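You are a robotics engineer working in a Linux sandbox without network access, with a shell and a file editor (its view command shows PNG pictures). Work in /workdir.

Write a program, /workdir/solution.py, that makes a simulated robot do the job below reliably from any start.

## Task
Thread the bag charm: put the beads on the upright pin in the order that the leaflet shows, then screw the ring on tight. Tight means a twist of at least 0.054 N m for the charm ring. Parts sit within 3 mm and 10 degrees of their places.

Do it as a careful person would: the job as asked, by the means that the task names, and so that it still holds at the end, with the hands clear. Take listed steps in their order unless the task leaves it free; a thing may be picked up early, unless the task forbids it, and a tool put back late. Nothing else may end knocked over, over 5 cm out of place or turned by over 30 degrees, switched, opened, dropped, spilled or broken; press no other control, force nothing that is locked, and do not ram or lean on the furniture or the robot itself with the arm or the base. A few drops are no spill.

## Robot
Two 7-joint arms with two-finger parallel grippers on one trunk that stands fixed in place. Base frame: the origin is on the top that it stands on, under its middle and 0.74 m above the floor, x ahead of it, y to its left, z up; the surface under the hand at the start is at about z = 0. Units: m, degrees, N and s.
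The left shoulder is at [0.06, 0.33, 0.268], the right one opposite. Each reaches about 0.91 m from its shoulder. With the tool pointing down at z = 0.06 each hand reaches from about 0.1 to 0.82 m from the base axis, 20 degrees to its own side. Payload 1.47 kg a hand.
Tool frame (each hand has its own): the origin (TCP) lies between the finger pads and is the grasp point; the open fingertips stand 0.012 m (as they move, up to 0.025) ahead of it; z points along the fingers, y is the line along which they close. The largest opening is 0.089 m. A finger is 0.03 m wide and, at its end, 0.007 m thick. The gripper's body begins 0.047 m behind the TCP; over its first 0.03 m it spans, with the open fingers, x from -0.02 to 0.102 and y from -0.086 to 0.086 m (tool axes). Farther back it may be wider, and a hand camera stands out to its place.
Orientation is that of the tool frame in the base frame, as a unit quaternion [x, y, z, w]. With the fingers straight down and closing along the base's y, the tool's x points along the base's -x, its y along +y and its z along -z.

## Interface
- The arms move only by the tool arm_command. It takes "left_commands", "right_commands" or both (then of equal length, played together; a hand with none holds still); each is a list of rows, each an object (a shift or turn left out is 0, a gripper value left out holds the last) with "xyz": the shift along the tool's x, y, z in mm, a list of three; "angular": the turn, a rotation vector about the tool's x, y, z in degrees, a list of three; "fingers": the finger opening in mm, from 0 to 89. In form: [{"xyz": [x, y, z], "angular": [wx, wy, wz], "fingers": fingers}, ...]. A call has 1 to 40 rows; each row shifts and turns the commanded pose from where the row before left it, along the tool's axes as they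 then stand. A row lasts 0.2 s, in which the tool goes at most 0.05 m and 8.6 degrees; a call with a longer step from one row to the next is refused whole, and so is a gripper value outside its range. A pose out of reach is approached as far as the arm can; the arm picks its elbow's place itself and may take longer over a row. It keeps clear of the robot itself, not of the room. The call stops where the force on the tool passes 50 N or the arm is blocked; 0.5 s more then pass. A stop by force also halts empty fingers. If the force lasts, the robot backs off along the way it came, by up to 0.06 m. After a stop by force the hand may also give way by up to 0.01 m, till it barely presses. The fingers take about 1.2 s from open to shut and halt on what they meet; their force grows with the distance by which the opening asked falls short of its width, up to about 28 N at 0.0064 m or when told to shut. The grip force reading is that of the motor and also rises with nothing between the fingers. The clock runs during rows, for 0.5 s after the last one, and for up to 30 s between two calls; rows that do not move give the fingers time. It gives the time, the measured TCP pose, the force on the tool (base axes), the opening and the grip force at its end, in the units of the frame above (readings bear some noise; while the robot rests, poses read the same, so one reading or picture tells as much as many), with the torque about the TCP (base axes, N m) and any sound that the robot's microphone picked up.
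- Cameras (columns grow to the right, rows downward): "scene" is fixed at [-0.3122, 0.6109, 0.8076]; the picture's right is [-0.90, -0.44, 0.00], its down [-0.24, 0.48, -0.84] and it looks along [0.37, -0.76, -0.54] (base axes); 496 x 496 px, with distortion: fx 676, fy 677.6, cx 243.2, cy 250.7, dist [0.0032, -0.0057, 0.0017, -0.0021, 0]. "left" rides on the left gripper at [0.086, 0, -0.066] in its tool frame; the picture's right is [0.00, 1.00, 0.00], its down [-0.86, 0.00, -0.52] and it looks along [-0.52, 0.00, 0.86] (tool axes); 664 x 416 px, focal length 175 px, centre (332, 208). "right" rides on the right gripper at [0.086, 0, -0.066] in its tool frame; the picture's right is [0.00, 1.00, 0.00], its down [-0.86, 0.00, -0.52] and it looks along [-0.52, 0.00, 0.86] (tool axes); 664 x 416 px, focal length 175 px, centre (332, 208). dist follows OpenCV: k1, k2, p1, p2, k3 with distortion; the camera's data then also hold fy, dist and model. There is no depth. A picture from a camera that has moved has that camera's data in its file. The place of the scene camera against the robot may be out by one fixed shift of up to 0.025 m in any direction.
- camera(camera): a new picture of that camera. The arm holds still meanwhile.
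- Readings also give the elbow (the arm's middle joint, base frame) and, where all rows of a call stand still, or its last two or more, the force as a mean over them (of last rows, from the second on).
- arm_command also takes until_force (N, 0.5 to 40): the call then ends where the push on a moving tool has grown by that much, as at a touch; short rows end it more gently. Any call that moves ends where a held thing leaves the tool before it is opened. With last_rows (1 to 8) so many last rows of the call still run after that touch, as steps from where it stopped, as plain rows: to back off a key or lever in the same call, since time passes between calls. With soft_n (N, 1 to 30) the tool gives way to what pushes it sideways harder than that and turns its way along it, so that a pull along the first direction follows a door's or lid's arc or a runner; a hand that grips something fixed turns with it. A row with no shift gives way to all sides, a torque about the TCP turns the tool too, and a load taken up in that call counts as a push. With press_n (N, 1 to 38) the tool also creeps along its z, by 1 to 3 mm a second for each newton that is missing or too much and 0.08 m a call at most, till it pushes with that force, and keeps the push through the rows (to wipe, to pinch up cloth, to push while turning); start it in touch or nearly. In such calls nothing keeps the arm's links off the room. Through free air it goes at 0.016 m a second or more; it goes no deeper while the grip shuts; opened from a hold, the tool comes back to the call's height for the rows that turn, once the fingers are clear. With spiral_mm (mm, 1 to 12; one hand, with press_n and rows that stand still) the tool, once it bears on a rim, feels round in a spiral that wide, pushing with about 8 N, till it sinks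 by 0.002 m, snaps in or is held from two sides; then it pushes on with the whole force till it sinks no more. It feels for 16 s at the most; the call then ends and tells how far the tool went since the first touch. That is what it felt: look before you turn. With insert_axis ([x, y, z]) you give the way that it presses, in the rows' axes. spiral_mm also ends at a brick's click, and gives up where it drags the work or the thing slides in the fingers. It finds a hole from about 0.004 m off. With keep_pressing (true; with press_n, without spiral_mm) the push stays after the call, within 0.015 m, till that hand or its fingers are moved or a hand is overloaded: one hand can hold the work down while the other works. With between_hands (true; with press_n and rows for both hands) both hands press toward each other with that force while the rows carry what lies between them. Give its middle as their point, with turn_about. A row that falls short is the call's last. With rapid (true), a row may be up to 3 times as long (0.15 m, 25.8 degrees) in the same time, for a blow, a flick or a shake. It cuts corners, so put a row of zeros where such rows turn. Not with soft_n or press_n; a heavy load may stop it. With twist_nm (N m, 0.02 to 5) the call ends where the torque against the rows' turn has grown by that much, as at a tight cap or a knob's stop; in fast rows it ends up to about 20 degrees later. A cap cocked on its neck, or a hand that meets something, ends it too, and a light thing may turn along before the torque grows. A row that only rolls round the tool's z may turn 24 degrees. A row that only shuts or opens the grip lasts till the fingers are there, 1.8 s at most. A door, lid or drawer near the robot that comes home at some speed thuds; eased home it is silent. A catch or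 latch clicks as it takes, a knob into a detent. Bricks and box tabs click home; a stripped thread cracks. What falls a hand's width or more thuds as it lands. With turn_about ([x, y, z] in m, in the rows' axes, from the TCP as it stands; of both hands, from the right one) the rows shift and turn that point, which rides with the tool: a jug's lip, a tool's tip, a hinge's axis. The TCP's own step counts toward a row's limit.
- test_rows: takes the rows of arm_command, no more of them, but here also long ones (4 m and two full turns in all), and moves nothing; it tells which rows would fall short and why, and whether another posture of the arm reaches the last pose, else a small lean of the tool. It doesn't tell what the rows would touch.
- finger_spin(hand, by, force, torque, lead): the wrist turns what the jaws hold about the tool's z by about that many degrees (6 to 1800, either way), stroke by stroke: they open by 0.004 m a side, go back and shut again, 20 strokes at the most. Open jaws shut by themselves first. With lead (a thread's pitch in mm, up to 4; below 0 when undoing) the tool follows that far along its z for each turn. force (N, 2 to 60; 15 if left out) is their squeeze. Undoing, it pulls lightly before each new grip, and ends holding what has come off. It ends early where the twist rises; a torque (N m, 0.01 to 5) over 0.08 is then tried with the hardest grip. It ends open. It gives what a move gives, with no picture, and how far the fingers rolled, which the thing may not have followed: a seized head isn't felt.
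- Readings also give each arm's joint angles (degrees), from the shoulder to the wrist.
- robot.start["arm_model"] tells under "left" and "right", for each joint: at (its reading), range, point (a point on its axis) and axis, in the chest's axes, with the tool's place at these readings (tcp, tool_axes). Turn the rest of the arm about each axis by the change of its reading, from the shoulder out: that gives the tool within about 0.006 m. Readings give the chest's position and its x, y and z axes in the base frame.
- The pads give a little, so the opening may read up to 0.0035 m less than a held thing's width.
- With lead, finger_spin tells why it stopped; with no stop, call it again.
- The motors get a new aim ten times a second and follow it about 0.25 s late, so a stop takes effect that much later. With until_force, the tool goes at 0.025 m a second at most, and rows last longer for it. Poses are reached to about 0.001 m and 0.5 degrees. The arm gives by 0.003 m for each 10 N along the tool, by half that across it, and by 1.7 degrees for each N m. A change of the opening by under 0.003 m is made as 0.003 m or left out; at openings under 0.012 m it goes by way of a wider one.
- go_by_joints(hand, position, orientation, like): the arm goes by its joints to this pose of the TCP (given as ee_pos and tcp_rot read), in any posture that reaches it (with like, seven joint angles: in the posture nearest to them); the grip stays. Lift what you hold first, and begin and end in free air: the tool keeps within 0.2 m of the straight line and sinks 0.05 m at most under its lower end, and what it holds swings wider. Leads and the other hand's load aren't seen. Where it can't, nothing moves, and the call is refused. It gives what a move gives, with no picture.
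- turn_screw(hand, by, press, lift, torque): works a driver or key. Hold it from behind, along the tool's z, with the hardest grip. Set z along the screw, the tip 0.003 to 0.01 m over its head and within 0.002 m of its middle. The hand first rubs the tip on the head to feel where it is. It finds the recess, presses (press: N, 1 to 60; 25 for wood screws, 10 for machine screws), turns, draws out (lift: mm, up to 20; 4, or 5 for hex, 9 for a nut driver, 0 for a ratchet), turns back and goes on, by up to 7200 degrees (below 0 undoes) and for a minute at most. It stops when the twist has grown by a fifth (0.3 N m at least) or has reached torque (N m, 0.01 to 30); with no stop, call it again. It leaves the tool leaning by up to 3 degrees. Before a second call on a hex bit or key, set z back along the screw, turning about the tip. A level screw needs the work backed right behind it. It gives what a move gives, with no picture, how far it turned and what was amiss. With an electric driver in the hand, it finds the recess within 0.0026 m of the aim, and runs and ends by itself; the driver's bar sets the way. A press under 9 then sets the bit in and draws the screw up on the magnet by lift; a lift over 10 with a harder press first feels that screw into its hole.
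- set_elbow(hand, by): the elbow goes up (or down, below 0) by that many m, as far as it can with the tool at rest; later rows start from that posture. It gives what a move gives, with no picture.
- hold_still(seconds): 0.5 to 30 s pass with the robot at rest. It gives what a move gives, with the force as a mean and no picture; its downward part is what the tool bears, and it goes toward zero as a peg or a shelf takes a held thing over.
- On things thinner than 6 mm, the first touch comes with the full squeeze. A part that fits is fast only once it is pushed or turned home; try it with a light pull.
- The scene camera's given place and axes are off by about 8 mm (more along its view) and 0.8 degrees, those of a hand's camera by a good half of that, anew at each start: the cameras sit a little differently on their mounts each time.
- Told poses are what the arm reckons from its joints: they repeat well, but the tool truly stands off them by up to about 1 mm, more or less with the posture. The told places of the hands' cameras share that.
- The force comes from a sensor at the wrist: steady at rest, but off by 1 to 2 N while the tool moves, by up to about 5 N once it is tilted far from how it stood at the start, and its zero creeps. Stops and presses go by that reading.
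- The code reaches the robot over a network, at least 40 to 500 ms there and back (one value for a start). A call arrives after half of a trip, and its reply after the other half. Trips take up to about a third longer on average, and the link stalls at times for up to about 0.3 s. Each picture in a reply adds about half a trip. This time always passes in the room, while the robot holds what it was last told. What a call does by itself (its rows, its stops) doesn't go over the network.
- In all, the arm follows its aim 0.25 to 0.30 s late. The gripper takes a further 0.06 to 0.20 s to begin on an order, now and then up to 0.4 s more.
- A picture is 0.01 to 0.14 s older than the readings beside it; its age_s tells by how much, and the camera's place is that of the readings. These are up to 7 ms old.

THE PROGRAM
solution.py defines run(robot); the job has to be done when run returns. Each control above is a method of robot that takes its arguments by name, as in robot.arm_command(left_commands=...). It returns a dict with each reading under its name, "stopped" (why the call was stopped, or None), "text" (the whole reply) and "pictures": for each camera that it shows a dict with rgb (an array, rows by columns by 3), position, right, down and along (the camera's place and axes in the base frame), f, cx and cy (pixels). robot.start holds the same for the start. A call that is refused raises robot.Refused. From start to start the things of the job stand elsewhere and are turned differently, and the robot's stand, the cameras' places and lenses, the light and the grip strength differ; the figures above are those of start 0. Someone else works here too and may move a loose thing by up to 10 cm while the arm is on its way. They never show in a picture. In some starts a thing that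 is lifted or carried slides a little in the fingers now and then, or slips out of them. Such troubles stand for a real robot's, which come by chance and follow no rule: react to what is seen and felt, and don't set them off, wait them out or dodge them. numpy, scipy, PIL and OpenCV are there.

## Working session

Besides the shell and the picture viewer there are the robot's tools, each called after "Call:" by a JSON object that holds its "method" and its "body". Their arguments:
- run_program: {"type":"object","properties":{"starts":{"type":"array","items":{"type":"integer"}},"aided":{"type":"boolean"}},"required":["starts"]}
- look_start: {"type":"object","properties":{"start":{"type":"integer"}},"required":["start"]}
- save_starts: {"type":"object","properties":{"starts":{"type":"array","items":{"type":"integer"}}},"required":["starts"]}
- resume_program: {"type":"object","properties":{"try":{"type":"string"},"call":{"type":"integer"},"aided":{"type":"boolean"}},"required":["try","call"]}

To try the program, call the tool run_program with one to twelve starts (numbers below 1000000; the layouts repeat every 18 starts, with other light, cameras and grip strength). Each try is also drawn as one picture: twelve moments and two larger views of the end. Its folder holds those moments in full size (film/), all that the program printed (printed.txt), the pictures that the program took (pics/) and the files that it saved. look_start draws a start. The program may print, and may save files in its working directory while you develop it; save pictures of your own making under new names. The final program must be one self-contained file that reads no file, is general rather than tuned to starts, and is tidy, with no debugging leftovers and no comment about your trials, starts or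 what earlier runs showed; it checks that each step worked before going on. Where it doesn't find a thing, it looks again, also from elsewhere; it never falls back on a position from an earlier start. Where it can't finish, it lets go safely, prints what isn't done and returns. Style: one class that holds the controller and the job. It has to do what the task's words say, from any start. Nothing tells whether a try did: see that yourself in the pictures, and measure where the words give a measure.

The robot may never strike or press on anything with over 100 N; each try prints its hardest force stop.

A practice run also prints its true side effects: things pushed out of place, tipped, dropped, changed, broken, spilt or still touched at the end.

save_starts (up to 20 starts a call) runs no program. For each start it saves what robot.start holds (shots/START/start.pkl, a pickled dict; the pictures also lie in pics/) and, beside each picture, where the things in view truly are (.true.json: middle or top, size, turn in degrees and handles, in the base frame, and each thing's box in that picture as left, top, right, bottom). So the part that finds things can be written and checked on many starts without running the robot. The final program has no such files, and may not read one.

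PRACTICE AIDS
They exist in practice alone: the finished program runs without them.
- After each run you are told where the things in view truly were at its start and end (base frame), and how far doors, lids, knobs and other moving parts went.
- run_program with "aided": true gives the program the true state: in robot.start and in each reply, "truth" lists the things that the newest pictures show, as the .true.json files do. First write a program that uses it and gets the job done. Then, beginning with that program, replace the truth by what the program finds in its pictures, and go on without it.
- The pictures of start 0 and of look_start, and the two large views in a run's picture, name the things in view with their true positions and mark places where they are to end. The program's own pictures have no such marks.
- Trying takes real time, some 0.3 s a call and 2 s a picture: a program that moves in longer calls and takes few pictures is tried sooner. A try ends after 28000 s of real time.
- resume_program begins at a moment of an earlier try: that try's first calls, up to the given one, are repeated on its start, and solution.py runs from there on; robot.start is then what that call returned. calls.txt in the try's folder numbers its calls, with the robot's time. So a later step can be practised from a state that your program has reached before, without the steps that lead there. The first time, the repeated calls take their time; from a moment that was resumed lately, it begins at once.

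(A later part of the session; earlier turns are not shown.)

```bash
cd /workdir && cat src/c_see.py
```

```text
    # ------------------------------------------------------------------ pictures

    @staticmethod
    def pixels(view, points):
        """Where the points show in a view: column and row."""
        seen = (points - view["position"]) @ view["axes"]
        return view["f"] * seen[..., :2] / np.maximum(seen[..., 2:], 1e-3) + [view["cx"] - 0.5, view["cy"] - 0.5]

    @staticmethod
    def rays(view, pixels):
        """The directions in which a view's pixels look."""
        slopes = (pixels - [view["cx"] - 0.5, view["cy"] - 0.5]) / view["f"]
        return slopes @ view["axes"].T[:2] + view["axes"][:, 2]

    @staticmethod
    def sample(image, pixels):
        return ndimage.map_coordinates(image, [pixels[..., 1], pixels[..., 0]], order=1, cval=np.nan)

    def beside(self, image, ends, offsets, count=8):
        """Samples along lines between pixels, one array for each offset to the lines' left."""
        first, run = ends[..., :1, :], np.diff(ends, axis=-2)
        left = run[..., ::-1] * [1, -1] / (np.linalg.norm(run, axis=-1, keepdims=True) + 1e-9)
        line = first + run * (np.arange(count)[:, None] + 0.5) / count
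        return np.array([self.sample(image, line + offset * left) for offset in offsets])

    def contrast(self, image, ends, gaps, full):
        """How much brighter the image is left of each line than right of it, from -1 to 1."""
        step = self.beside(image, ends, gaps) - self.beside(image, ends, np.negative(gaps))
        return np.nan_to_num(np.tanh(step / full)).mean((0, -1))

    def fit(self, score, guesses, spread, rounds=14):
        """The best numbers near the guesses and their score, by a random search that narrows."""
        best = np.atleast_2d(guesses)
        for narrowing in 0.72 ** np.arange(rounds):
            noise = narrowing * np.multiply(spread, self.random.normal(size=(240, len(spread))))
            tries = np.vstack([best, best[self.random.integers(len(best), size=240)] + noise])
            scores = score(tries)
            best = tries[np.argsort(-scores)[:8]]
        return best[0], scores.max()

    def calibrate(self, hand):
        """Find how the hand's camera sits on its mount, from the outline of the fingertips."""
        picture, (place, tool) = self.robot.start["pictures"][hand], self.pose(hand)
        opening = self.now[hand + "_grip_width"]
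        edges = np.array([[(-15.4, 0, -30), (-15.4, 0, -3)], [(-13, 0, 0), (11, 0, 0)],
                          [(14, 2.5, 0), (14, 6.5, 0)], [(14, 7.5, -1), (14, 7.5, -15)]]) / 1000
        edges += [0, opening / 2, self.finger_reach(opening)]
        edges = np.vstack([edges, edges[:, ::-1] * [1, -1, 1]])
        position = (picture["position"] - place) @ tool
        axes = tool.T @ np.column_stack([picture[name] for name in ("right", "down", "along")])
        grey = ndimage.gaussian_filter(picture["rgb"].mean(2), 0.7)

        def score(errors):
            rolled = Rotation.from_rotvec(errors[:, 3:] * axes[:, 2]).as_matrix() @ axes
            view = dict(picture, position=position + errors[:, None, None, :3], axes=rolled[:, None])
            return self.contrast(grey, self.pixels(view, edges), (1, 1.5, 5), 80).mean(1)

        error, _ = self.fit(score, np.zeros(4), (0.005, 0.005, 0.006, 0.01), 18)
        roll = Rotation.from_rotvec(error[3] * axes[:, 2]).as_matrix()
        self.mount[hand] = position + error[:3], roll @ axes

    def develop(self, picture, camera):
        """Make a view of a picture: true pose, even colours, and blanks where the robot is in the way."""
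        view = dict(picture, axes=np.column_stack([picture[name] for name in ("right", "down", "along")]))
        if camera in HANDS:
            (place, tool), (position, axes) = self.pose(camera), self.mount[camera]
            view.update(position=place + tool @ position, axes=tool @ axes)
        rgb = cv2.GaussianBlur(picture["rgb"].astype(np.float32), (0, 0), 0.6) + 1
        tints = (rgb / rgb.mean(2, keepdims=True))[(rgb.min(2) > 40) & (rgb.max(2) < 200)][::20]
        cast = np.median(tints, axis=0)
        for _ in range(5):
            cast = np.average(tints, axis=0, weights=1 / (((tints - cast) ** 2).sum(1) + 0.002) ** 2)
        view.update(self.layers(rgb / cast))
        view["blank"] = np.where(self.behind_robot(view, camera), np.nan, 0.0)
        return view

    @staticmethod
    def layers(rgb):
        rgb = np.nan_to_num(rgb, nan=1.0).astype(np.float32)
        return {"rgb": rgb, "hsv": cv2.cvtColor(rgb, cv2.COLOR_RGB2HSV), "light": np.log(rgb.mean(2))}

    def colours_at(self, view, points):
        pixels = self.pixels(view, points)
        return np.stack([self.sample(view["rgb"][..., i], pixels) for i in range(3)], -1)

    def behind_robot(self, view, camera):
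        """Marks the pixels that show the robot itself."""
        height, width = view["rgb"].shape[:2]
        rays = self.rays(view, np.stack(np.meshgrid(np.arange(1.5, width, 4), np.arange(1.5, height, 4)), -1))
        rays /= np.linalg.norm(rays, axis=2, keepdims=True)
        balls = [(x, y, z, 0.046) for x, y in self.robot_posts()[2:4, :2] for z in np.arange(0.03, 0.3, 0.03)]
        for hand in HANDS:
            centres, radii = self.body(hand, np.array([self.now[hand + "_joint angles"]]), self.now[hand + "_grip_width"])
            keep = (radii < 0.01) | (np.arange(len(radii)) < len(ARM_BALLS)) | (hand != camera)
            balls += list(np.column_stack([centres[0], radii])[keep])
        offsets, radii = np.array(balls)[:, :3] - view["position"], np.array(balls)[:, 3]
        hidden = (rays @ offsets.T > np.sqrt(np.abs((offsets ** 2).sum(1) - radii ** 2))).any(2)
        if camera in HANDS:
            hidden[int(0.7 * len(hidden)):, int(0.2 * width / 4):int(0.8 * width / 4)] = True
        return cv2.resize(hidden.astype(np.uint8), (width, height)) > 0

    def look(self):
        return self.develop(self.robot.camera(camera=self.hand)["pictures"][self.hand], self.hand)

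    @staticmethod
    def tinted(view, hue, within, saturation):
        """How well each pixel has this hue and at least this saturation, from 0 to 1."""
        off = np.abs((view["hsv"][..., 0] - hue + 180) % 360 - 180)
        return np.clip(3 - 2 * off / within, 0, 1) * np.clip(view["hsv"][..., 1] / saturation, 0, 1) ** 2

    # ------------------------------------------------------------------ station and leaflet

    def placed(self, points, frames):
        """Points given in each of the frames (x, y, heading), in the base frame."""
        x, y, heading = np.reshape(np.transpose(frames), (3, -1) + (1,) * (np.ndim(points) - 1))
        return (points[..., :1] * self.level(heading) + points[..., 1:2] * self.level(heading + 90)
                + points[..., 2:] * UP + np.stack([x, y, 0 * x], -1))

    def box_outline(self, view, frames, box, top):
        """The outline of a flat box of the station as lines between pixels, for each frame."""
        corners = np.array([(box[0] + x * box[2], box[1] + y * box[3], top)
                            for x, y in ((1, -1), (1, 1), (-1, 1), (-1, -1), (1, -1))])
        ends = self.placed(np.stack([corners[:-1], corners[1:]], 1), frames)
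        facing = np.cross(view["position"] - ends[:, :, 0], ends[:, :, 1] - ends[:, :, 0])[..., 2] > 0
        ends[facing, :, 2] = 0.0
        return self.pixels(view, ends)

    def fit_station(self, views, guesses, spread):
        """The station's frame near the guesses: a wooden block between two dark mats. And its score."""
        layers = [(view, self.tinted(view, 30, 14, 0.35) + view["blank"], view["blank"] - view["light"])
                  for view in views]

        def score(frames):
            block = mats = 0.0
            for view, wood, dark in layers:
                block += self.contrast(wood, self.box_outline(view, frames, BLOCK, BLOCK_TOP), (1, 4), 1.0).mean(1)
                for mat in MATS:
                    mats += self.contrast(dark, self.box_outline(view, frames, mat, MAT_TOP), (1, 4), 0.3).mean(1)
            return np.maximum(block, 0.01) * (0.2 * len(views) + mats) / len(views) ** 2

        return self.fit(score, guesses, (spread, spread, 600 * spread))

    def find_station(self, view):
        """The likeliest frame of the station in a view, and its score."""
        grid = np.stack(np.meshgrid(np.arange(-0.3, 1, 0.005), np.arange(-1.1, 1.1, 0.005), [0.02]), -1)[:, :, 0]
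        wood = np.nan_to_num(self.sample(self.tinted(view, 30, 14, 0.35) + view["blank"], self.pixels(view, grid)))
        spot = ndimage.gaussian_filter(wood, 3) - 1.5 * ndimage.gaussian_filter(wood, 11)
        peaks = spot == ndimage.maximum_filter(spot, 15)
        return max((self.fit_station([view], [(x, y, turn) for turn in range(0, 360, 10)], 0.01)
                    for x, y, _ in grid[peaks][np.argsort(-spot[peaks])[:3]]), key=lambda found: found[1])

    def on_leaflet(self, across, up, frames):
        """Points of the leaflet's face in the base frame, for each frame of its lower edge."""
        slope = np.radians(LEAFLET_SLOPE)
        return self.placed(np.stack([across, up * np.cos(slope), up * np.sin(slope)], -1), frames)

    def fit_leaflet(self, views, guesses):
        """The leaflet's frame near the guesses, and its score.

        It is known by the lines between its panels and by the gold disc in the last one.
        """
        lines = np.array([[(x, ROWS[0]), (x, ROWS[-1])] for x in COLUMNS]
                         + [[(x, y), (0.0, y)] for y in ROWS[:-1] for x in COLUMNS[[0, -1]]])
        disc = 0.02 * self.level(np.arange(0, 360, 45)) + [COLUMNS[-2:].mean(), ROWS[-2:].mean() - 0.006, 0]
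        golds = [self.tinted(view, 42, 8, 0.45) + view["blank"] for view in views]
        for blur, spread in ((4, 0.012), (1.2, 0.004)):
            layers = [self.thin_lines(view, blur) for view in views]

            def score(frames):
                ends, total = self.on_leaflet(lines[..., 0], lines[..., 1], frames), 0.0
                spots = self.on_leaflet(disc[:, 0], disc[:, 1], frames)
                for view, layer, gold in zip(views, layers, golds):
                    pixels = self.pixels(view, ends)
                    turn = np.exp(-2j * np.radians(self.bearing(np.diff(pixels, axis=-2))))
                    total += np.nan_to_num((self.beside(layer, pixels, [0], 16)[0] * turn).real).mean((1, 2))
                    total += 0.04 * np.nan_to_num(self.sample(gold, self.pixels(view, spots))).mean(1)
                return total

            guesses, quality = self.fit(score, guesses, (spread, spread, 200 * spread), 8)
        return guesses, quality

    @staticmethod
    def thin_lines(view, blur):
        """Thin dark lines as complex numbers: how clear they are, and twice their direction."""
        xx, yy, xy = (ndimage.gaussian_filter(view["light"], 1.2, order=order) for order in ((0, 2), (2, 0), (1, 1)))
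        turn = yy - xx - 2j * xy
        depth = ndimage.grey_closing(view["light"], size=7) - view["light"]
        lines = turn / (np.abs(turn) + 0.005) * np.tanh(depth / 0.06) * (xx + yy > 0)
        return ndimage.gaussian_filter(lines, blur) + view["blank"]

    def find_leaflet(self, views):
        """Search for the leaflet behind the mats."""
        across, back, turn = np.mgrid[-0.25:0.25:0.02, 0.03:0.3:0.015, -32:33:4].reshape(3, -1)
        places = self.placed(np.column_stack([across, back, 0 * turn]), self.station)[0]
        return self.fit_leaflet(views, np.column_stack([places[:, :2], self.station[2] + turn]))

    def colour_name(self, rgb, paper):
        """The bead colour that this is, beside paper of that colour; None if it is too washed out to tell."""
        hue, saturation, value = self.layers((rgb / paper)[None, None])["hsv"][0, 0]
        if saturation < (0.1 if value > 0.55 else 0.25):
            return "white" if value > 0.55 else "black"
        return min(HUES, key=lambda kind: abs(self.wrap(hue - HUES[kind]))) if saturation > 0.18 else None

    def panel_spots(self, panel):
        """Where a panel shows its bead, in the drawing and in the corner, and then bare paper."""
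        right, top = COLUMNS[panel % 4 + 1], ROWS[panel // 4]
        across, up = np.mgrid[-0.003:0.0031:0.0015, -0.002:0.0021:0.002].reshape(2, 1, -1)
        across = across + right - np.array([[0.0505], [0.0105], [0.025]])
        return self.on_leaflet(across, up + top - np.array([[0.0335], [0.009], [0.04]]), self.leaflet)[0]

    def read_panel(self, views, panel):
        """The bead in a panel of the leaflet, or None unless sharp views agree on it."""
        (*spots, paper), votes = self.panel_spots(panel), {}
        for view in views:
            for spot in spots:
                pixels = self.pixels(view, np.vstack([spot, paper]))
                if np.isfinite(self.sample(view["blank"], pixels)).all():
                    name = self.colour_name(*np.median(self.colours_at(view, np.array([spot, paper])), axis=1))
                    sharpness = np.linalg.eigvalsh(np.cov(pixels[:len(spot)].T))[0]
                    votes[name] = votes.get(name, 0.0) + (min(sharpness, 1.5) if name else 0.0)
        best = max(votes, key=votes.get, default=None)
        return best if best and 4 * votes[best] - 3 * sum(votes.values()) > 0.6 else None

    # ------------------------------------------------------------------ parts

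    def ground_at(self, point):
        """The height of what a part at this point stands on."""
        return max([top for box, top in zip(MATS + (BLOCK,), (MAT_TOP, MAT_TOP, BLOCK_TOP))
                    if self.box_distance(point, box, 1.0) < 0.001], default=0.0)

    def in_sight(self, eye, points):
        """Which of the points neither the leaflet, the pin, its block nor a post of the robot hides from the eye."""
        line = points + np.linspace(0.0, 0.9, 40)[:, None, None] * (eye - points)
        posts = np.vstack([self.robot_posts(), self.pin_posts()])
        clear = np.minimum(self.post_distance(line, posts)[0].min(-1), self.box_distance(line, BLOCK, BLOCK_TOP)) > -0.002
        if self.leaflet is not None:
            clear &= self.leaflet_distance(line, self.leaflet) > -0.002
        return clear.all(0)

    @staticmethod
    def attitudes(kind):
        """The ways in which a part comes to rest: its tilt, and its yaw or the heading towards which it tilts."""
        if kind == "ring":
            spans = {0: (180, 5), 97: (360, 10)}
        elif kind in SQUARE:
            spans = {0: (90, 5), 90: (180, 5)}
        elif kind in ROUND:
            spans = {0: (1, 1), 43: (360, 15), 66: (360, 20), 90: (180, 20)}
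        else:
            spans = {0: (1, 1), 90: (180, 10)}
        return [(tilt, yaw) for tilt, (end, step) in spans.items() for yaw in range(0, end, step)]

    def solids(self, kind):
        """An upright part as convex clouds of points, about its middle; for the ring, that of its nut."""
        width, height = SIZE[kind]
        rim = self.level(np.arange(0, 360, 20))
        if kind in ROUND:
            return [np.vstack([np.sqrt(width ** 2 / 4 - z ** 2) * rim + z * UP for z in np.linspace(-height, height, 7) / 2])]
        if kind == "ring":
            spokes = self.level(np.arange(0, 361, 30))
            wire = (0.0097 * spokes[:, [0, 2, 1]] + 0.0165 * UP)[:, None] + 0.0018 * np.vstack([np.eye(3), -np.eye(3)])
            return [np.vstack([width / 2 * rim + z * UP for z in (-0.005, 0.005)]), *np.hstack([wire[:-1], wire[1:]])]
        if kind in SQUARE:
            rim = np.sqrt(2) * self.level(np.arange(45, 360, 90))
        return [np.vstack([width / 2 * rim + z * UP for z in (-height / 2, height / 2)])]

    def silhouette(self, kind, tilt, yaw, eye, level):
        """How a part covers a map in mm at this level over its foot, seen from an eye that far from the foot."""
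        turn = Rotation.from_euler("ZYZ", (yaw, tilt, 90 * (tilt > 0)), degrees=True).as_matrix()
        clouds = [(cloud @ turn.T, 255) for cloud in self.solids(kind)]
        middle = -clouds[0][0][:, 2].min() * UP
        if kind != "ring":
            end = np.sign(eye @ turn[:, 2]) * SIZE[kind][1] / 2 * UP
            clouds.append(((HOLE / 2 * self.level(np.arange(0, 360, 30)) + end) @ turn.T, 0))
        canvas = np.zeros((4 * 65, 4 * 65), np.uint8)
        for cloud, shade in clouds:
            rays = np.vstack([MAP_LIFT * UP, cloud + middle]) - eye
            flat = rays[:, :2] * (level - eye[2]) / rays[:, 2:]
            cv2.fillConvexPoly(canvas, cv2.convexHull(np.int32(16 * (4000 * (flat[1:] - flat[0]) + 129.5))), shade, shift=4)
        shape = cv2.resize(canvas, (65, 65), interpolation=cv2.INTER_AREA) / np.float32(255)
        return cv2.GaussianBlur(shape, (0, 0), np.hypot(5.5 * np.linalg.norm(eye), 0.8))

    def kinds_by_colour(self, rgb, hole):
        """The kinds of part that may have this colour, each with a bonus to its likeness.

        Gold that glares looks white, but for its `hole`'s saturation.
        """
        hue, saturation, _ = self.layers(rgb[None, None])["hsv"][0, 0]
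        if saturation < 0.13:
            return {"white": 0.0, "gold": np.clip((hole - 0.4) / 2, -0.1, 0.05)}
        name = min(HUES, key=lambda kind: abs(self.wrap(hue - HUES[kind])))
        if name not in ("gold", "yellow"):
            return {name: 0.0}
        yellowness = min((hue - 44.5) / 3, (saturation - 0.42) / 0.1)
        return {"gold": 0.0, "ring": 0.0, "yellow": 0.04 * np.clip(yellowness, -1, 1)}

    def match(self, view, patch, foot, kinds):
        """The kind, place and attitude of the part that best explains a patch of a level map about this foot."""
        eye, found = view["position"] - foot, []
        for kind, bonus in kinds.items():
            for tilt, yaw in self.attitudes(kind):
                shape = self.silhouette(kind, tilt, yaw, eye, MAT_TOP + MAP_LIFT - foot[2])
                overlap = cv2.matchTemplate(patch, shape, cv2.TM_CCORR) / np.linalg.norm(shape) / np.linalg.norm(patch)
                row, column = np.add(np.unravel_index(overlap[1:-1, 1:-1].argmax(), overlap[2:, 2:].shape), 1)
                near = overlap[row - 1:row + 2, column - 1:column + 2]
                nudge = [(c - a) / max(2 * (2 * b - a - c), 1e-4) for a, b, c in (near[1], near[:, 1])]
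                shift = np.clip(nudge, -1, 1) + [column, row] - len(overlap) // 2
                found.append({"kind": kind, "tilt": tilt, "yaw": yaw, "at": foot + np.r_[shift, 0] / 1000,
                              "range": np.linalg.norm(eye), "likeness": near[1, 1] + bonus - LYING_DOUBT * (tilt > 0)})
        best = max(found, key=lambda part: part["likeness"])
        rival = max([part["likeness"] for part in found if part["kind"] != best["kind"]], default=0.0)
        best["upness"] = max(p["likeness"] for p in found if not p["tilt"]) - max(p["likeness"] for p in found if p["tilt"])
        return dict(best, lead=min(best["likeness"] - rival, 0.03))

    def blobs(self, flat):
        """The bead-sized blobs in a level map: row, column, the blob cut out, and the kinds that it may be."""
        light, saturation = flat["light"], flat["hsv"][..., 1]
        pale, dark = light - 3 * np.maximum(saturation - 0.12, 0), -light - saturation
        maps = [(light, 0.08, 90), (pale, 0.15, 75), (dark, 0.2, 90)]
        solid = np.exp(light - cv2.morphologyEx(light, cv2.MORPH_CLOSE, cv2.getStructuringElement(cv2.MORPH_ELLIPSE, (7, 7))))
        maps += [(self.tinted(flat, hue, within, 0.12) * np.sqrt(np.ptp(flat["rgb"], axis=2) / 60) * solid ** (2 * (hue != 48)), 0.25, 55)
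                 for hue, within in ((48, 22), (186, 25), (266, 25), (346, 20))]
        for shown, least, closed in maps:
            for row, column, inner, outer in self.peaks(shown, 4, least / 2):
                inside, outside = np.percentile(shown[inner], 30), np.percentile(shown[outer], closed)
                if inside - outside > least:
                    hole = saturation[row - 3:row + 4, column - 3:column + 4].max()
                    kinds = {"black": 0.0} if shown is dark else self.kinds_by_colour(np.median(flat["rgb"][inner], 0), hole)
                    yield row, column, self.cut_out(shown[row - 40:row + 41, column - 40:column + 41], inside, outside), kinds

    def white_holes(self, flat):
        """Row and column of the holes of white beads, which show even on ground as pale as they are."""
        light = flat["light"]
        for row, column, inner, outer in self.peaks(-light, 1.6, 0.22):
            if (light[inner].min() > max(light[row, column] + 0.5, np.median(light[outer]) - 0.1)
                    and flat["hsv"][row, column, 1] < 0.3 and np.median(flat["hsv"][inner][:, 1]) < 0.11):
                yield row, column

    def peaks(self, shown, size, least):
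        """Row and column of the spots of this size in a level map, and the cells on a bead there and round it."""
        spot = cv2.GaussianBlur(shown, (0, 0), size) - cv2.GaussianBlur(shown, (0, 0), 2 * size)
        tops, circle = (spot == ndimage.maximum_filter(spot, 15)) & (spot > least), self.level(np.arange(0, 360, 18))
        for cell in np.argwhere(tops[40:-40, 40:-40]) + 40:
            yield *cell, *(tuple(np.rint(cell + radius * circle[:, :2]).astype(int).T) for radius in (4.7, 12))

    def foot_under(self, view, point, height):
        """The foot of a part which the view shows at this point of the level map, `height` over that foot."""
        ray = point - view["position"]
        feet = [point + ray * (top + height - point[2]) / ray[2] - height * UP for top in (BLOCK_TOP, MAT_TOP, 0.0)]
        return next(foot for foot in feet if self.ground_at(foot) > foot[2] - 0.001)

    def shows(self, view, foot, radius):
        """True if the view looks down on all within the radius round this place."""
        around, offset = foot + MAP_LIFT * UP + radius * self.level(np.arange(0, 360, 30)), view["position"] - foot
        return (np.hypot(*offset[:2]) < offset[2] and self.in_sight(view["position"], around).all()
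                and np.isfinite(self.sample(view["blank"], self.pixels(view, around))).all())

    def find_parts(self, view, middle):
        """The parts that a view shows within 0.25 m of the middle."""
        steps = np.arange(-290, 291) / 1000
        grid = middle * [1, 1, 0] + np.stack(np.meshgrid(steps, steps, [MAT_TOP + MAP_LIFT]), -1)[:, :, 0]
        flat, found = self.layers(self.colours_at(view, grid)), []
        for row, column, patch, kinds in self.blobs(flat):
            foot = self.foot_under(view, grid[row, column], MAP_LIFT)
            if self.shows(view, foot, 0.008):
                found.append(self.match(view, patch, foot, kinds))
        for row, column in self.white_holes(flat):
            foot = self.foot_under(view, grid[row, column], SIZE["white"][1])
            if self.shows(view, foot, 0.008):
                found.append({"kind": "white", "tilt": 0, "yaw": 0, "at": foot, "likeness": 0.905, "lead": 0.02,
                              "range": np.linalg.norm(view["position"] - foot)})
        found = [part for part in found if part["likeness"] > (0.85 if part["at"][2] > MAT_TOP / 2 else 0.9)]
        found.sort(key=lambda part: -part["likeness"])
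        return [part for i, part in enumerate(found)
                if all(np.linalg.norm(part["at"] - better["at"]) > 0.013 for better in found[:i])]

    @staticmethod
    def cut_out(window, inside, outside):
        """The blob in the middle of a window, scaled from the level outside it to the level inside."""
        patch = np.clip((window - outside) / (inside - outside), 0, 1.2)
        blobs, _ = ndimage.label(cv2.GaussianBlur(patch, (0, 0), 1.5) > 0.35)
        own = blobs == np.bincount(blobs[35:46, 35:46].ravel(), minlength=2)[1:].argmax() + 1
        patch = patch * ndimage.binary_dilation(ndimage.binary_fill_holes(own), iterations=3) + 1e-6
        return cv2.GaussianBlur(np.float32(patch), (0, 0), 0.8)

    def slopes(self, view, points):
        """The edges met along the last axis of a grid of points STRIP_STEP apart, by colour, from -1 to 1."""
        shades = np.log(self.colours_at(view, points))
        return np.tanh(np.nan_to_num(ndimage.gaussian_filter1d(shades, 1.5, axis=-2, order=1)) / 0.04)

    def pin_offset(self, view):
        """The level direction across a view of the pin, how far along it the pin's end stands, and how surely.

        The end, with a bead close under it, is the line about which the view is most like its mirror image.
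        """
        across = self.level(self.bearing(self.pin - view["position"]) + 90)
        up, out = STRIP_STEP * np.mgrid[-110:20:3, -80:81][..., None]
        edges = ndimage.gaussian_filter1d(self.slopes(view, self.pin + up * UP + out * across), 2, axis=0)
        columns = np.arange(-30, 31)
        reach = 45 if self.stack_top > PIN_TOP - 0.035 else 14
        likeness = -np.sum([edges[:, 80 + columns - k] * edges[:, 80 + columns + k] for k in range(2, reach)], 0)
        likeness = likeness.mean((0, 2)) * np.exp(-(columns / 45) ** 2)
        return across, columns[likeness.argmax()] * STRIP_STEP, likeness.max()

    def held_likeness(self, view, aheads):
        """How well the edges between the fingers suit the held part, for each of these steps ahead of the toe."""
        kind, (forward, left) = self.held["kind"], self.level(self.heading() + np.array([0, 90]))
        aside, ahead = STRIP_STEP * np.mgrid[-28:29, -110:111][..., None]
        edges = self.slopes(view, self.where() + MAP_LIFT * UP + ahead * forward + aside * left)
        rim = np.sqrt(SIZE[kind][0] ** 2 / 4 - (kind not in SQUARE) * aside[:, :1] ** 2) / STRIP_STEP
        return -np.mean([edges[:, 110 + aheads - k] * edges[:, 110 + aheads + k] * np.exp(-((k - rim) / 6) ** 2)
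                         for k in range(8, 50)], axis=(0, 1, 3))
```

```bash
cd /workdir && cat src/d_job.py
```

```text
    # ------------------------------------------------------------------ looking round

    def look_at(self, point, height=TRAVEL_Z):
        """Carry a camera to where it sees the point, from a new side each time; the view, or None."""
        around = point + 0.05 * self.level(np.arange(0, 360, 45))
        routes = []
        for heading in np.arange(0, 360, 20) + self.random.uniform(0, 20):
            toe = point * [1, 1, 0] - 0.13 * self.level(heading) + height * UP
            hidden = 1 - self.in_sight(toe + 0.135 * UP, around).mean()
            averted = 1 - self.level(heading) @ self.level(self.station[2] + 90)
            stale = sum(np.exp(-np.linalg.norm(toe - other) / 0.05) for other in self.lookouts)
            routes.append({"poses": [self.stance(toe, heading)], "cost": 3 * hidden + 0.4 * averted + 3 * stale})
        if self.go_to(HANDS, routes, OPENING) is None:
            return None
        self.lookouts.append(self.where())
        return self.look()

    def locate(self):
        """Find the station and its leaflet; gives the views that show them."""
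        fresh = [self.develop(self.robot.start["pictures"][camera], camera) for camera in HANDS + ("scene",)]
        first = fresh[:2]
        for self.hand in HANDS:
            self.rise(SURVEY_Z)
            self.fingers(OPENING)
        for lookout in ((0.25, -0.3, 0), (0.4, 0.3, 0), (0.35, 0, 0), (0.2, -0.6, 0), (0.2, 0.6, 0), (0.55, 0, 0)):
            self.station, quality = max(map(self.find_station, fresh), key=lambda found: found[1])
            close = []
            for _ in range(3 if quality > 0.35 else 0):
                close += filter(None, [self.look_at(self.pin * [1, 1, 0] + BLOCK_TOP * UP, SURVEY_Z)])
                if close:
                    self.station, quality = self.fit_station(close, [self.station, self.station + [0, 0, 180]], 0.015)
                    leaflet, clearness = self.find_leaflet(first + close)
                    if quality > 0.5 and clearness > 0.35:
                        self.leaflet = leaflet
                        return first + close
            fresh = [self.look_at(np.array(lookout), SURVEY_Z) or self.look()]
        raise RuntimeError("the pin and its leaflet were not found")

    def survey(self):
        """Look over the station and note the parts; gives the beads in the leaflet's order."""
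        views = self.locate()
        mats = self.placed(np.array(MATS)[:, :3] * [1, 1, 0], self.station)[0]
        views += filter(None, [self.look_at(mat + MAT_TOP * UP) for mat in mats])
        self.station, _ = self.fit_station(views[len(HANDS):], self.station, 0.003)
        self.leaflet, _ = self.fit_leaflet(views, self.leaflet)
        for view in views[len(HANDS):]:
            self.note_parts(view)
        order = []
        for panel in BEAD_PANELS:
            for _ in range(4):
                if self.read_panel(views, panel):
                    break
                spot = self.panel_spots(panel)[0, 0]
                views += filter(None, [self.look_at(spot, max(TRAVEL_Z, spot[2] + 0.03))])
            order.append(self.read_panel(views, panel))
        if None in order:
            raise RuntimeError("the leaflet could not be read")
        return order

    def note_parts(self, view):
        """Bring the list of loose parts up to date with a view; gives those that it shows."""
        eye, shown = view["position"], []
        for seen in self.find_parts(view, eye + 0.06 * self.level(self.heading())):
            near = [part for part in self.parts if np.linalg.norm(part["at"] - seen["at"]) < 0.015]
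            if not near:
                near = [dict(seen, votes={}, tried=[])]
                self.parts += near
            part = near[0]
            part["votes"][seen["kind"]] = part["votes"].get(seen["kind"], 0) + (seen["lead"] + 0.003) / seen["range"] ** 4
            part["kind"] = max(part["votes"], key=part["votes"].get)
            moved = np.linalg.norm(part["at"] - seen["at"]) > 0.025 * seen["range"]
            if part["kind"] == seen["kind"] and (moved or seen["range"] < part["range"] + 0.02):
                part.update(seen)
            shown.append(part)
        self.parts = [part for part in self.parts if any(part is each for each in shown) or not self.plain_to_see(view, part)]
        return shown

    def plain_to_see(self, view, part):
        """True if the view is near enough to the part's place, and free enough, to show it for sure."""
        offset = view["position"] - part["at"]
        return np.linalg.norm(offset) < min(0.4, 1.2 * offset[2]) and self.shows(view, part["at"], 0.018)

    def choose(self, kind):
        """A loose part of this kind, from left to right along the mats. Searches if none is known."""
        mats = [(x, y, MAT_TOP) for x, y, _, _ in MATS]
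        spots = self.placed(np.array(2 * mats + [(x, y, MAT_TOP) for x in (0, -0.25, 0.25) for y in (0.04, -0.16)]), self.station)[0]
        for spot, height in zip(spots, [TRAVEL_Z] * 2 + [0.1] * 2 + [TRAVEL_Z] * 6):
            if any(part["kind"] == kind for part in self.parts):
                break
            for view in filter(None, [self.look_at(spot, height)]):
                self.note_parts(view)
        parts = [part for part in self.parts if part["kind"] == kind]
        if not parts:
            raise RuntimeError(f"no {kind} part is to be seen")
        return min(parts, key=lambda part: len(part["tried"]) // 3 + (part["at"][2] < MAT_TOP / 2)
                   + part["at"] @ self.level(self.station[2]))

    # ------------------------------------------------------------------ picking

    def pedestal_gap(self, pose, opening):
        """Distance from the fingers' leading edges to the nearer pedestal."""
        aside, back = np.meshgrid(np.outer([1, -1], opening / 2 + np.array([0, 0.007])), np.arange(0, 0.04, 0.002))
        edges = np.column_stack([np.full(back.size, 0.015), aside.ravel(), self.finger_reach(opening) - back.ravel()])
        return self.post_distance(pose[0] + edges @ pose[1].T, self.robot_posts()[:2])[0].min()

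    def stud_gap(self, spot, heading, opening):
        """How far toes that shut on this spot stay from the mats' pegs and edges."""
        rim = np.clip(2 * self.level(np.arange(0, 360, 2)), -1, 1)
        edges = [rim * [dx, dy, 0] + [x, y, MAT_TOP] for x, y, dx, dy in MATS]
        studs = self.placed(np.vstack([PEGS, *edges]), self.station)[0] - spot
        ahead, aside, height = np.abs(studs @ self.level(heading)), np.abs(studs @ self.level(heading + 90)), studs[:, 2]
        gaps = np.maximum.reduce([ahead - height, aside - opening / 2 - 0.0075, 0.0065 - aside])
        return gaps[height > 0.001].min() - 0.0015

    def pick_route(self, part, heading):
        """How to take a part from this heading, or None.

        The robot moves its fingers no nearer than 10 mm to a pedestal. Beside one, they come
        in wide, shut past it, and take the part a little ahead of the toe.
        """
        period = 90 if part["kind"] in SQUARE else 180 if part["kind"] == "ring" else 1
        askew = abs(self.wrap(heading - part["yaw"], period))
        for ahead in np.arange(0, 0.0056, 0.0005):
            spot, lift = part["at"] - ahead * self.level(heading), TOE_LIFT - ahead / 6
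            place, tool = grip = self.stance(spot + lift * UP, heading)
            passing = min(self.pedestal_gap(grip, width) for width in (0.014, 0.028, 0.042))
            if passing > 0.0045 - ahead / 2:
                break
        openings = [width for width in np.linspace(OPENING, 0.088, 13) if self.pedestal_gap(grip, width) > 0.0115]
        if passing < 0.0012 or not openings or askew > 30:
            return None
        hover = (place - 0.06 * tool[:, 2], tool)
        high = (hover[0] + (TRAVEL_Z - 0.05) * UP, tool)
        balls = np.vstack([self.hand_balls(width) for width in np.linspace(0.016, openings[0], 7)])
        balls = balls[balls[:, 3] < 0.01]
        gaps = np.array([(self.post_distance(place + balls[:, :3] @ tool.T, self.posts(part))[0].min(1) - balls[:, 3]).min(),
                         self.stud_gap(spot, heading, min(openings[0], 0.05))])
        return {"poses": [high, hover, grip], "heading": heading, "opening": openings[0], "ahead": ahead, "lift": lift,
                "cost": (ahead / 0.004) ** 2 + (askew / 14) ** 2 + 3 * np.logaddexp(0, -gaps / 0.0016).sum()
                + 8 * (openings[0] - OPENING) + 3 * sum(abs(self.wrap(heading - each)) < 12 for each in part["tried"])}

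    def pick_routes(self, part):
        routes = filter(None, (self.pick_route(part, part["yaw"] + turn) for turn in range(0, 360, 5)))
        return list(routes)

    def reach_down(self, part, route):
        """Bring the toes from over a part's place to just over the ground there; True if they got there."""
        (_, hover, (place, tool)), opening = route["poses"], self.reading("grip_width")
        self.move(hover, (place - 0.03 * tool[:, 2], tool))
        self.move((place, tool), step=0.003, until_force=4)
        if np.linalg.norm(self.pose()[0] - place) > 0.004:
            return False
        self.feel_down(0.014)
        drawn_back = (TOE[2] - self.finger_reach(opening)) * np.cos(np.radians(LEAN))
        raised = self.where()[2] + drawn_back - part["at"][2]
        goal = place + (raised if abs(raised) < 0.002 else 0.0) * UP
        goal[2] = max(goal[2], self.pose()[0][2] + 0.0005)
        return self.settle(goal, tool, -tool[:, 2]) < 0.0015

    def back_out(self):
        """Take the hand up from the ground, and first out from under the pedestal if it is there."""
        place, tool = self.pose()
        if self.pedestal_gap((place + 0.03 * UP, tool), 0.013) < 0.013:
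            self.shift(0.003 * UP - 0.016 * self.level(self.heading()), step=0.005)
        else:
            self.shift(0.03 * UP, step=0.005)
        self.shift(-0.04 * tool[:, 2], step=0.008)
        self.rise()

    def pick(self, part):
        """Take the part and lift it; True if it is in the hand."""
        planned = self.go_to(self.threaders, self.pick_routes(part), OPENING, part)
        if planned is None:
            part["tried"].append(np.nan)
            self.note_parts(self.look_at(part["at"], 0.1) or self.look())
            return False
        kind, expected = part["kind"], part["at"]
        self.fingers(planned["opening"])
        self.move(planned["poses"][1])
        there = any(part is each for each in self.note_parts(self.look())) and part["kind"] == kind
        route = self.pick_route(part, planned["heading"])
        if not there or np.linalg.norm(part["at"] - expected) > 0.01 or not route or route["cost"] > planned["cost"] + 1:
            self.rise()
            return False
        part["tried"].append(route["heading"])
        self.fingers(route["opening"])
        if self.reach_down(part, route):
            self.fingers(0)
            foot = (route["ahead"] * self.level(route["heading"]) - route["lift"] * UP) @ self.pose()[1]
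            self.held = dict(part, foot=TOE + foot)
            if not self.holds():
                self.fingers(route["opening"])
        self.back_out()
        if self.holds():
            self.parts = [other for other in self.parts if other is not part]
        return self.holds()

    def put_back(self):
        """Set the held part down where it was taken."""
        part = dict(self.held, tried=[])
        self.parts.append(part)
        route = self.go_to([self.hand], self.pick_routes(part), OPENING, part)
        if route is not None:
            self.reach_down(part, route)
        self.feel_down(max(0.0, self.where()[2] - MAT_TOP), step=0.003)
        self.fingers(OPENING)
        part["tried"], self.held = self.held["tried"], None
        self.back_out()

    # ------------------------------------------------------------------ threading

    def thread_routes(self, kind):
        """Poses from which to sight the pin, and then over and down it, for each heading."""
        routes = []
        for turn in range(0, 360, 10):
            heading = self.station[2] + turn
            ahead, left = self.level(heading), self.level(heading + 90)
            spots = [(0.05, 0.035, TRAVEL_Z), (0.05, 0.035, 0.11), (0.05, -0.035, 0.11),
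                     (0, 0, PIN_TOP + 0.025), (0, 0, min(self.stack_top + 0.012, PIN_TOP))]
            poses = [self.stance(self.pin * [1, 1, 0] - back * ahead + side * left + z * UP, heading)
                     for back, side, z in spots]
            if kind == "ring":
                poses.append(self.stance(self.pin, heading - FIRST_TURN))
            askew = abs(self.wrap(turn, 90)) if kind in SQUARE else 0
            routes.append({"poses": poses, "heading": heading, "cost": min(askew, 15) / 4})
        return routes

    def sight(self, route):
        """Look at the pin from two sides and place the held part afresh; gives the pin's tip."""
        aheads, likeness, lines = np.arange(-50, 61), 0.0, []
        for pose in route["poses"][1:3]:
            self.move(pose)
            view = self.look()
            likeness += self.held_likeness(view, aheads)
            lines.append(self.pin_offset(view))
        forward = self.level(route["heading"]) @ self.pose()[1]
        slides = STRIP_STEP * aheads - (self.held["foot"] - TOE) @ forward
        self.held["foot"] += slides[np.argmax(likeness * np.exp(-(slides / 0.012) ** 2))] * forward
        across, offsets, _ = zip(*lines)
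        return self.pin + np.linalg.lstsq(across, offsets, rcond=None)[0]

    def caught(self):
        """Tug the held part forth and back; True if the pin holds it both ways."""
        start, ends = self.pose(), []
        for way in (1, -1):
            self.move((start[0] + way * 0.013 * self.level(self.heading()), start[1]), step=0.0007, until_force=2.5)
            if not self.now["stopped"]:
                return False
            ends.append(self.pose()[0])
        return self.move((np.mean(ends, 0), start[1]), step=0.001)

    def thread(self):
        """Put the held part over the pin's tip; True once it is on."""
        route = self.go_to([self.hand], self.thread_routes(self.held["kind"]), OPENING)
        if route is None or not self.holds():
            return False
        tip, heading, foot = self.sight(route), route["heading"], self.held["foot"]
        ring = self.held["kind"] == "ring"
        self.rise(PIN_TOP + 0.02)
        self.move(self.stance(tip + 0.015 * UP, heading, held=foot))
        for aim in np.vstack([tip, tip + 0.0017 * self.level(heading + np.array([0, 180, 60, 240, 120, 300]))]):
            if not self.holds():
                break
            self.settle(*self.stance(aim + 0.005 * UP, heading, held=foot), UP)
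            self.feel_down(0.014)
            if self.where(foot)[2] < PIN_TOP - (0.002 if ring else 0.005):
                if self.caught() and self.holds():
                    self.station[:2] += 0.4 * (aim - self.pin)[:2]
                    return True
                break
            self.shift(0.005 * UP)
        self.rise()
        return False

    def lower_bead(self):
        """Carry the bead down the pin and let it go on the stack."""
        self.feel_down(max(0.0, self.where(self.held["foot"])[2] - self.stack_top - 0.005), step=0.004)
        self.feel_down(0.01)
        self.fingers(OPENING)
        self.stack_top, self.held = self.stack_top + SIZE[self.held["kind"]][1], None
        self.shift(0.01 * UP, step=0.004)
        self.rise()

    # ------------------------------------------------------------------ the ring

    def loop_stance(self, heading, lean, over=0.0):
        """The pose that grips the loop of the ring on the pin."""
        held = LOOP_GRIP - [0.009 * (lean == LEAN), 0, 0]
        return self.stance(self.pin * [1, 1, 0] + (LOOP_Z + over) * UP, heading, lean, held)

    def screw_routes(self, headings, sweep):
        """Strokes about the pin from these headings, with the hand as upright as there is room for."""
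        turns = [(0, 0.05), (sweep, 0.05)] + [(turn, 0.0) for turn in np.linspace(sweep, 0, 4)]
        return [{"heading": heading, "lean": lean, "sweep": sweep, "cost": abs(lean) / 25,
                 "poses": [self.loop_stance(heading - turn, lean, over) for turn, over in turns]}
                for lean in (0, -10, -18, -26, LEAN) for heading in headings]

    def twist(self):
        """The torque on the hand about the pin."""
        return (self.reading("torque") + np.cross(self.pose()[0] - self.pin, self.reading("contact_force")))[2]

    def turn_to(self, heading, lean, step, **options):
        """Turn the hand about the pin, by `step` degrees a row."""
        turn = self.wrap(heading - self.heading())
        headings = heading - np.linspace(turn, 0, 2 + int(abs(turn) / step))[1:]
        return self.move(*[self.loop_stance(each, lean) for each in headings], **options)

    def turn_by(self, turn, **options):
        """Turn the hand, as it stands, clockwise about the pin."""
        place, tool = self.pose()
        spins = Rotation.from_rotvec(np.outer(np.linspace(0, -turn, 3 + int(turn / 2))[1:], UP), degrees=True)
        return self.move(*[(self.pin + spin @ (place - self.pin), spin @ tool) for spin in spins.as_matrix()], **options)

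    def start_ring(self):
        """Start the ring on its thread, then pinch its loop, which turns it to a known heading; gives that."""
        self.turn_by(FIRST_TURN, until_force=8)
        self.fingers(OPENING)
        self.held = None
        self.shift(0.012 * UP, step=0.003)
        width = self.fingers(0)
        self.fingers(OPENING)
        if not 0.002 < width < 0.008:
            raise RuntimeError("the ring does not stand on the pin")
        return self.heading()

    def stroke(self, route, enough):
        """Grip the loop, turn it to the route's end or till it resists with `enough`, and let go.

        Gives the heading of the loop's plane, and the twist that it bore at rest.
        """
        free = self.twist()
        if self.fingers(0) < LOOP_WIRE / 2:
            raise RuntimeError("the ring does not stand on the pin")
        self.turn_to(route["heading"] - route["sweep"], route["lean"], route["sweep"] / 36, twist_nm=enough + 0.025)
        for _ in range(4 if self.now["stopped"] else 0):
            if self.twist() - free < enough + 0.015:
                self.turn_by(0.8)
        edgewise = np.clip((self.reading("grip_width") - LOOP_WIRE) / (LOOP_WIDTH - LOOP_WIRE), 0, 1)
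        yaw, twist = self.heading() - np.degrees(np.arcsin(edgewise)), self.twist()
        self.fingers(LOOP_OPENING)
        return yaw, twist - self.twist()

    def screw(self, yaw):
        """Screw the ring down by quarter turns, gripping its loop by the faces and the edges in turn.

        Only the faces bear the last, hard part. `yaw` is the heading of the loop's plane.
        """
        route, snug = None, False
        for _ in range(60):
            turn = route and (route["heading"] - yaw + 8) % 90 - 8
            if route is None or turn > route["sweep"] - 5:
                self.rise(PIN_TOP + 0.06)
                routes = self.screw_routes((yaw, yaw + 180), 30) if snug else self.screw_routes(range(0, 360, 15), 90)
                route = self.go_to(HANDS, routes, LOOP_OPENING)
                if route is None:
                    raise RuntimeError("there is no room to turn the ring")
                turn = (route["heading"] - yaw + 8) % 90 - 8
                self.fingers(LOOP_OPENING)
                self.move(self.loop_stance(route["heading"] - turn, route["lean"], 0.05))
                self.move(self.loop_stance(route["heading"] - turn, route["lean"]), step=0.005, until_force=5)
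            self.turn_to(route["heading"] - turn, route["lean"], 5.5)
            yaw, twist = self.stroke(route, TIGHT if snug else SNUG)
            if twist > TIGHT:
                return twist
            if snug != (twist > SNUG):
                route, snug = None, not snug
        raise RuntimeError("the ring does not get tight")

    # ------------------------------------------------------------------ the job

    def put_on(self, kind):
        """Fetch a part of this kind and bring it onto the pin, still held."""
        for _ in range(12):
            if not self.pick(self.choose(kind)):
                continue
            for _ in range(3):
                if self.holds() and self.thread():
                    return
            if self.holds():
                self.put_back()
            self.fingers(OPENING)
        raise RuntimeError(f"the {kind} part could not be put on the pin")

    def work(self):
        order = self.survey()
        self.threaders = [hand for hand in HANDS if self.plans(hand, self.thread_routes("white"), OPENING)]
        for kind in order:
            self.put_on(kind)
            self.lower_bead()
        self.put_on("ring")
        self.screw(self.start_ring())
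        self.rise(PIN_TOP + 0.11)
```

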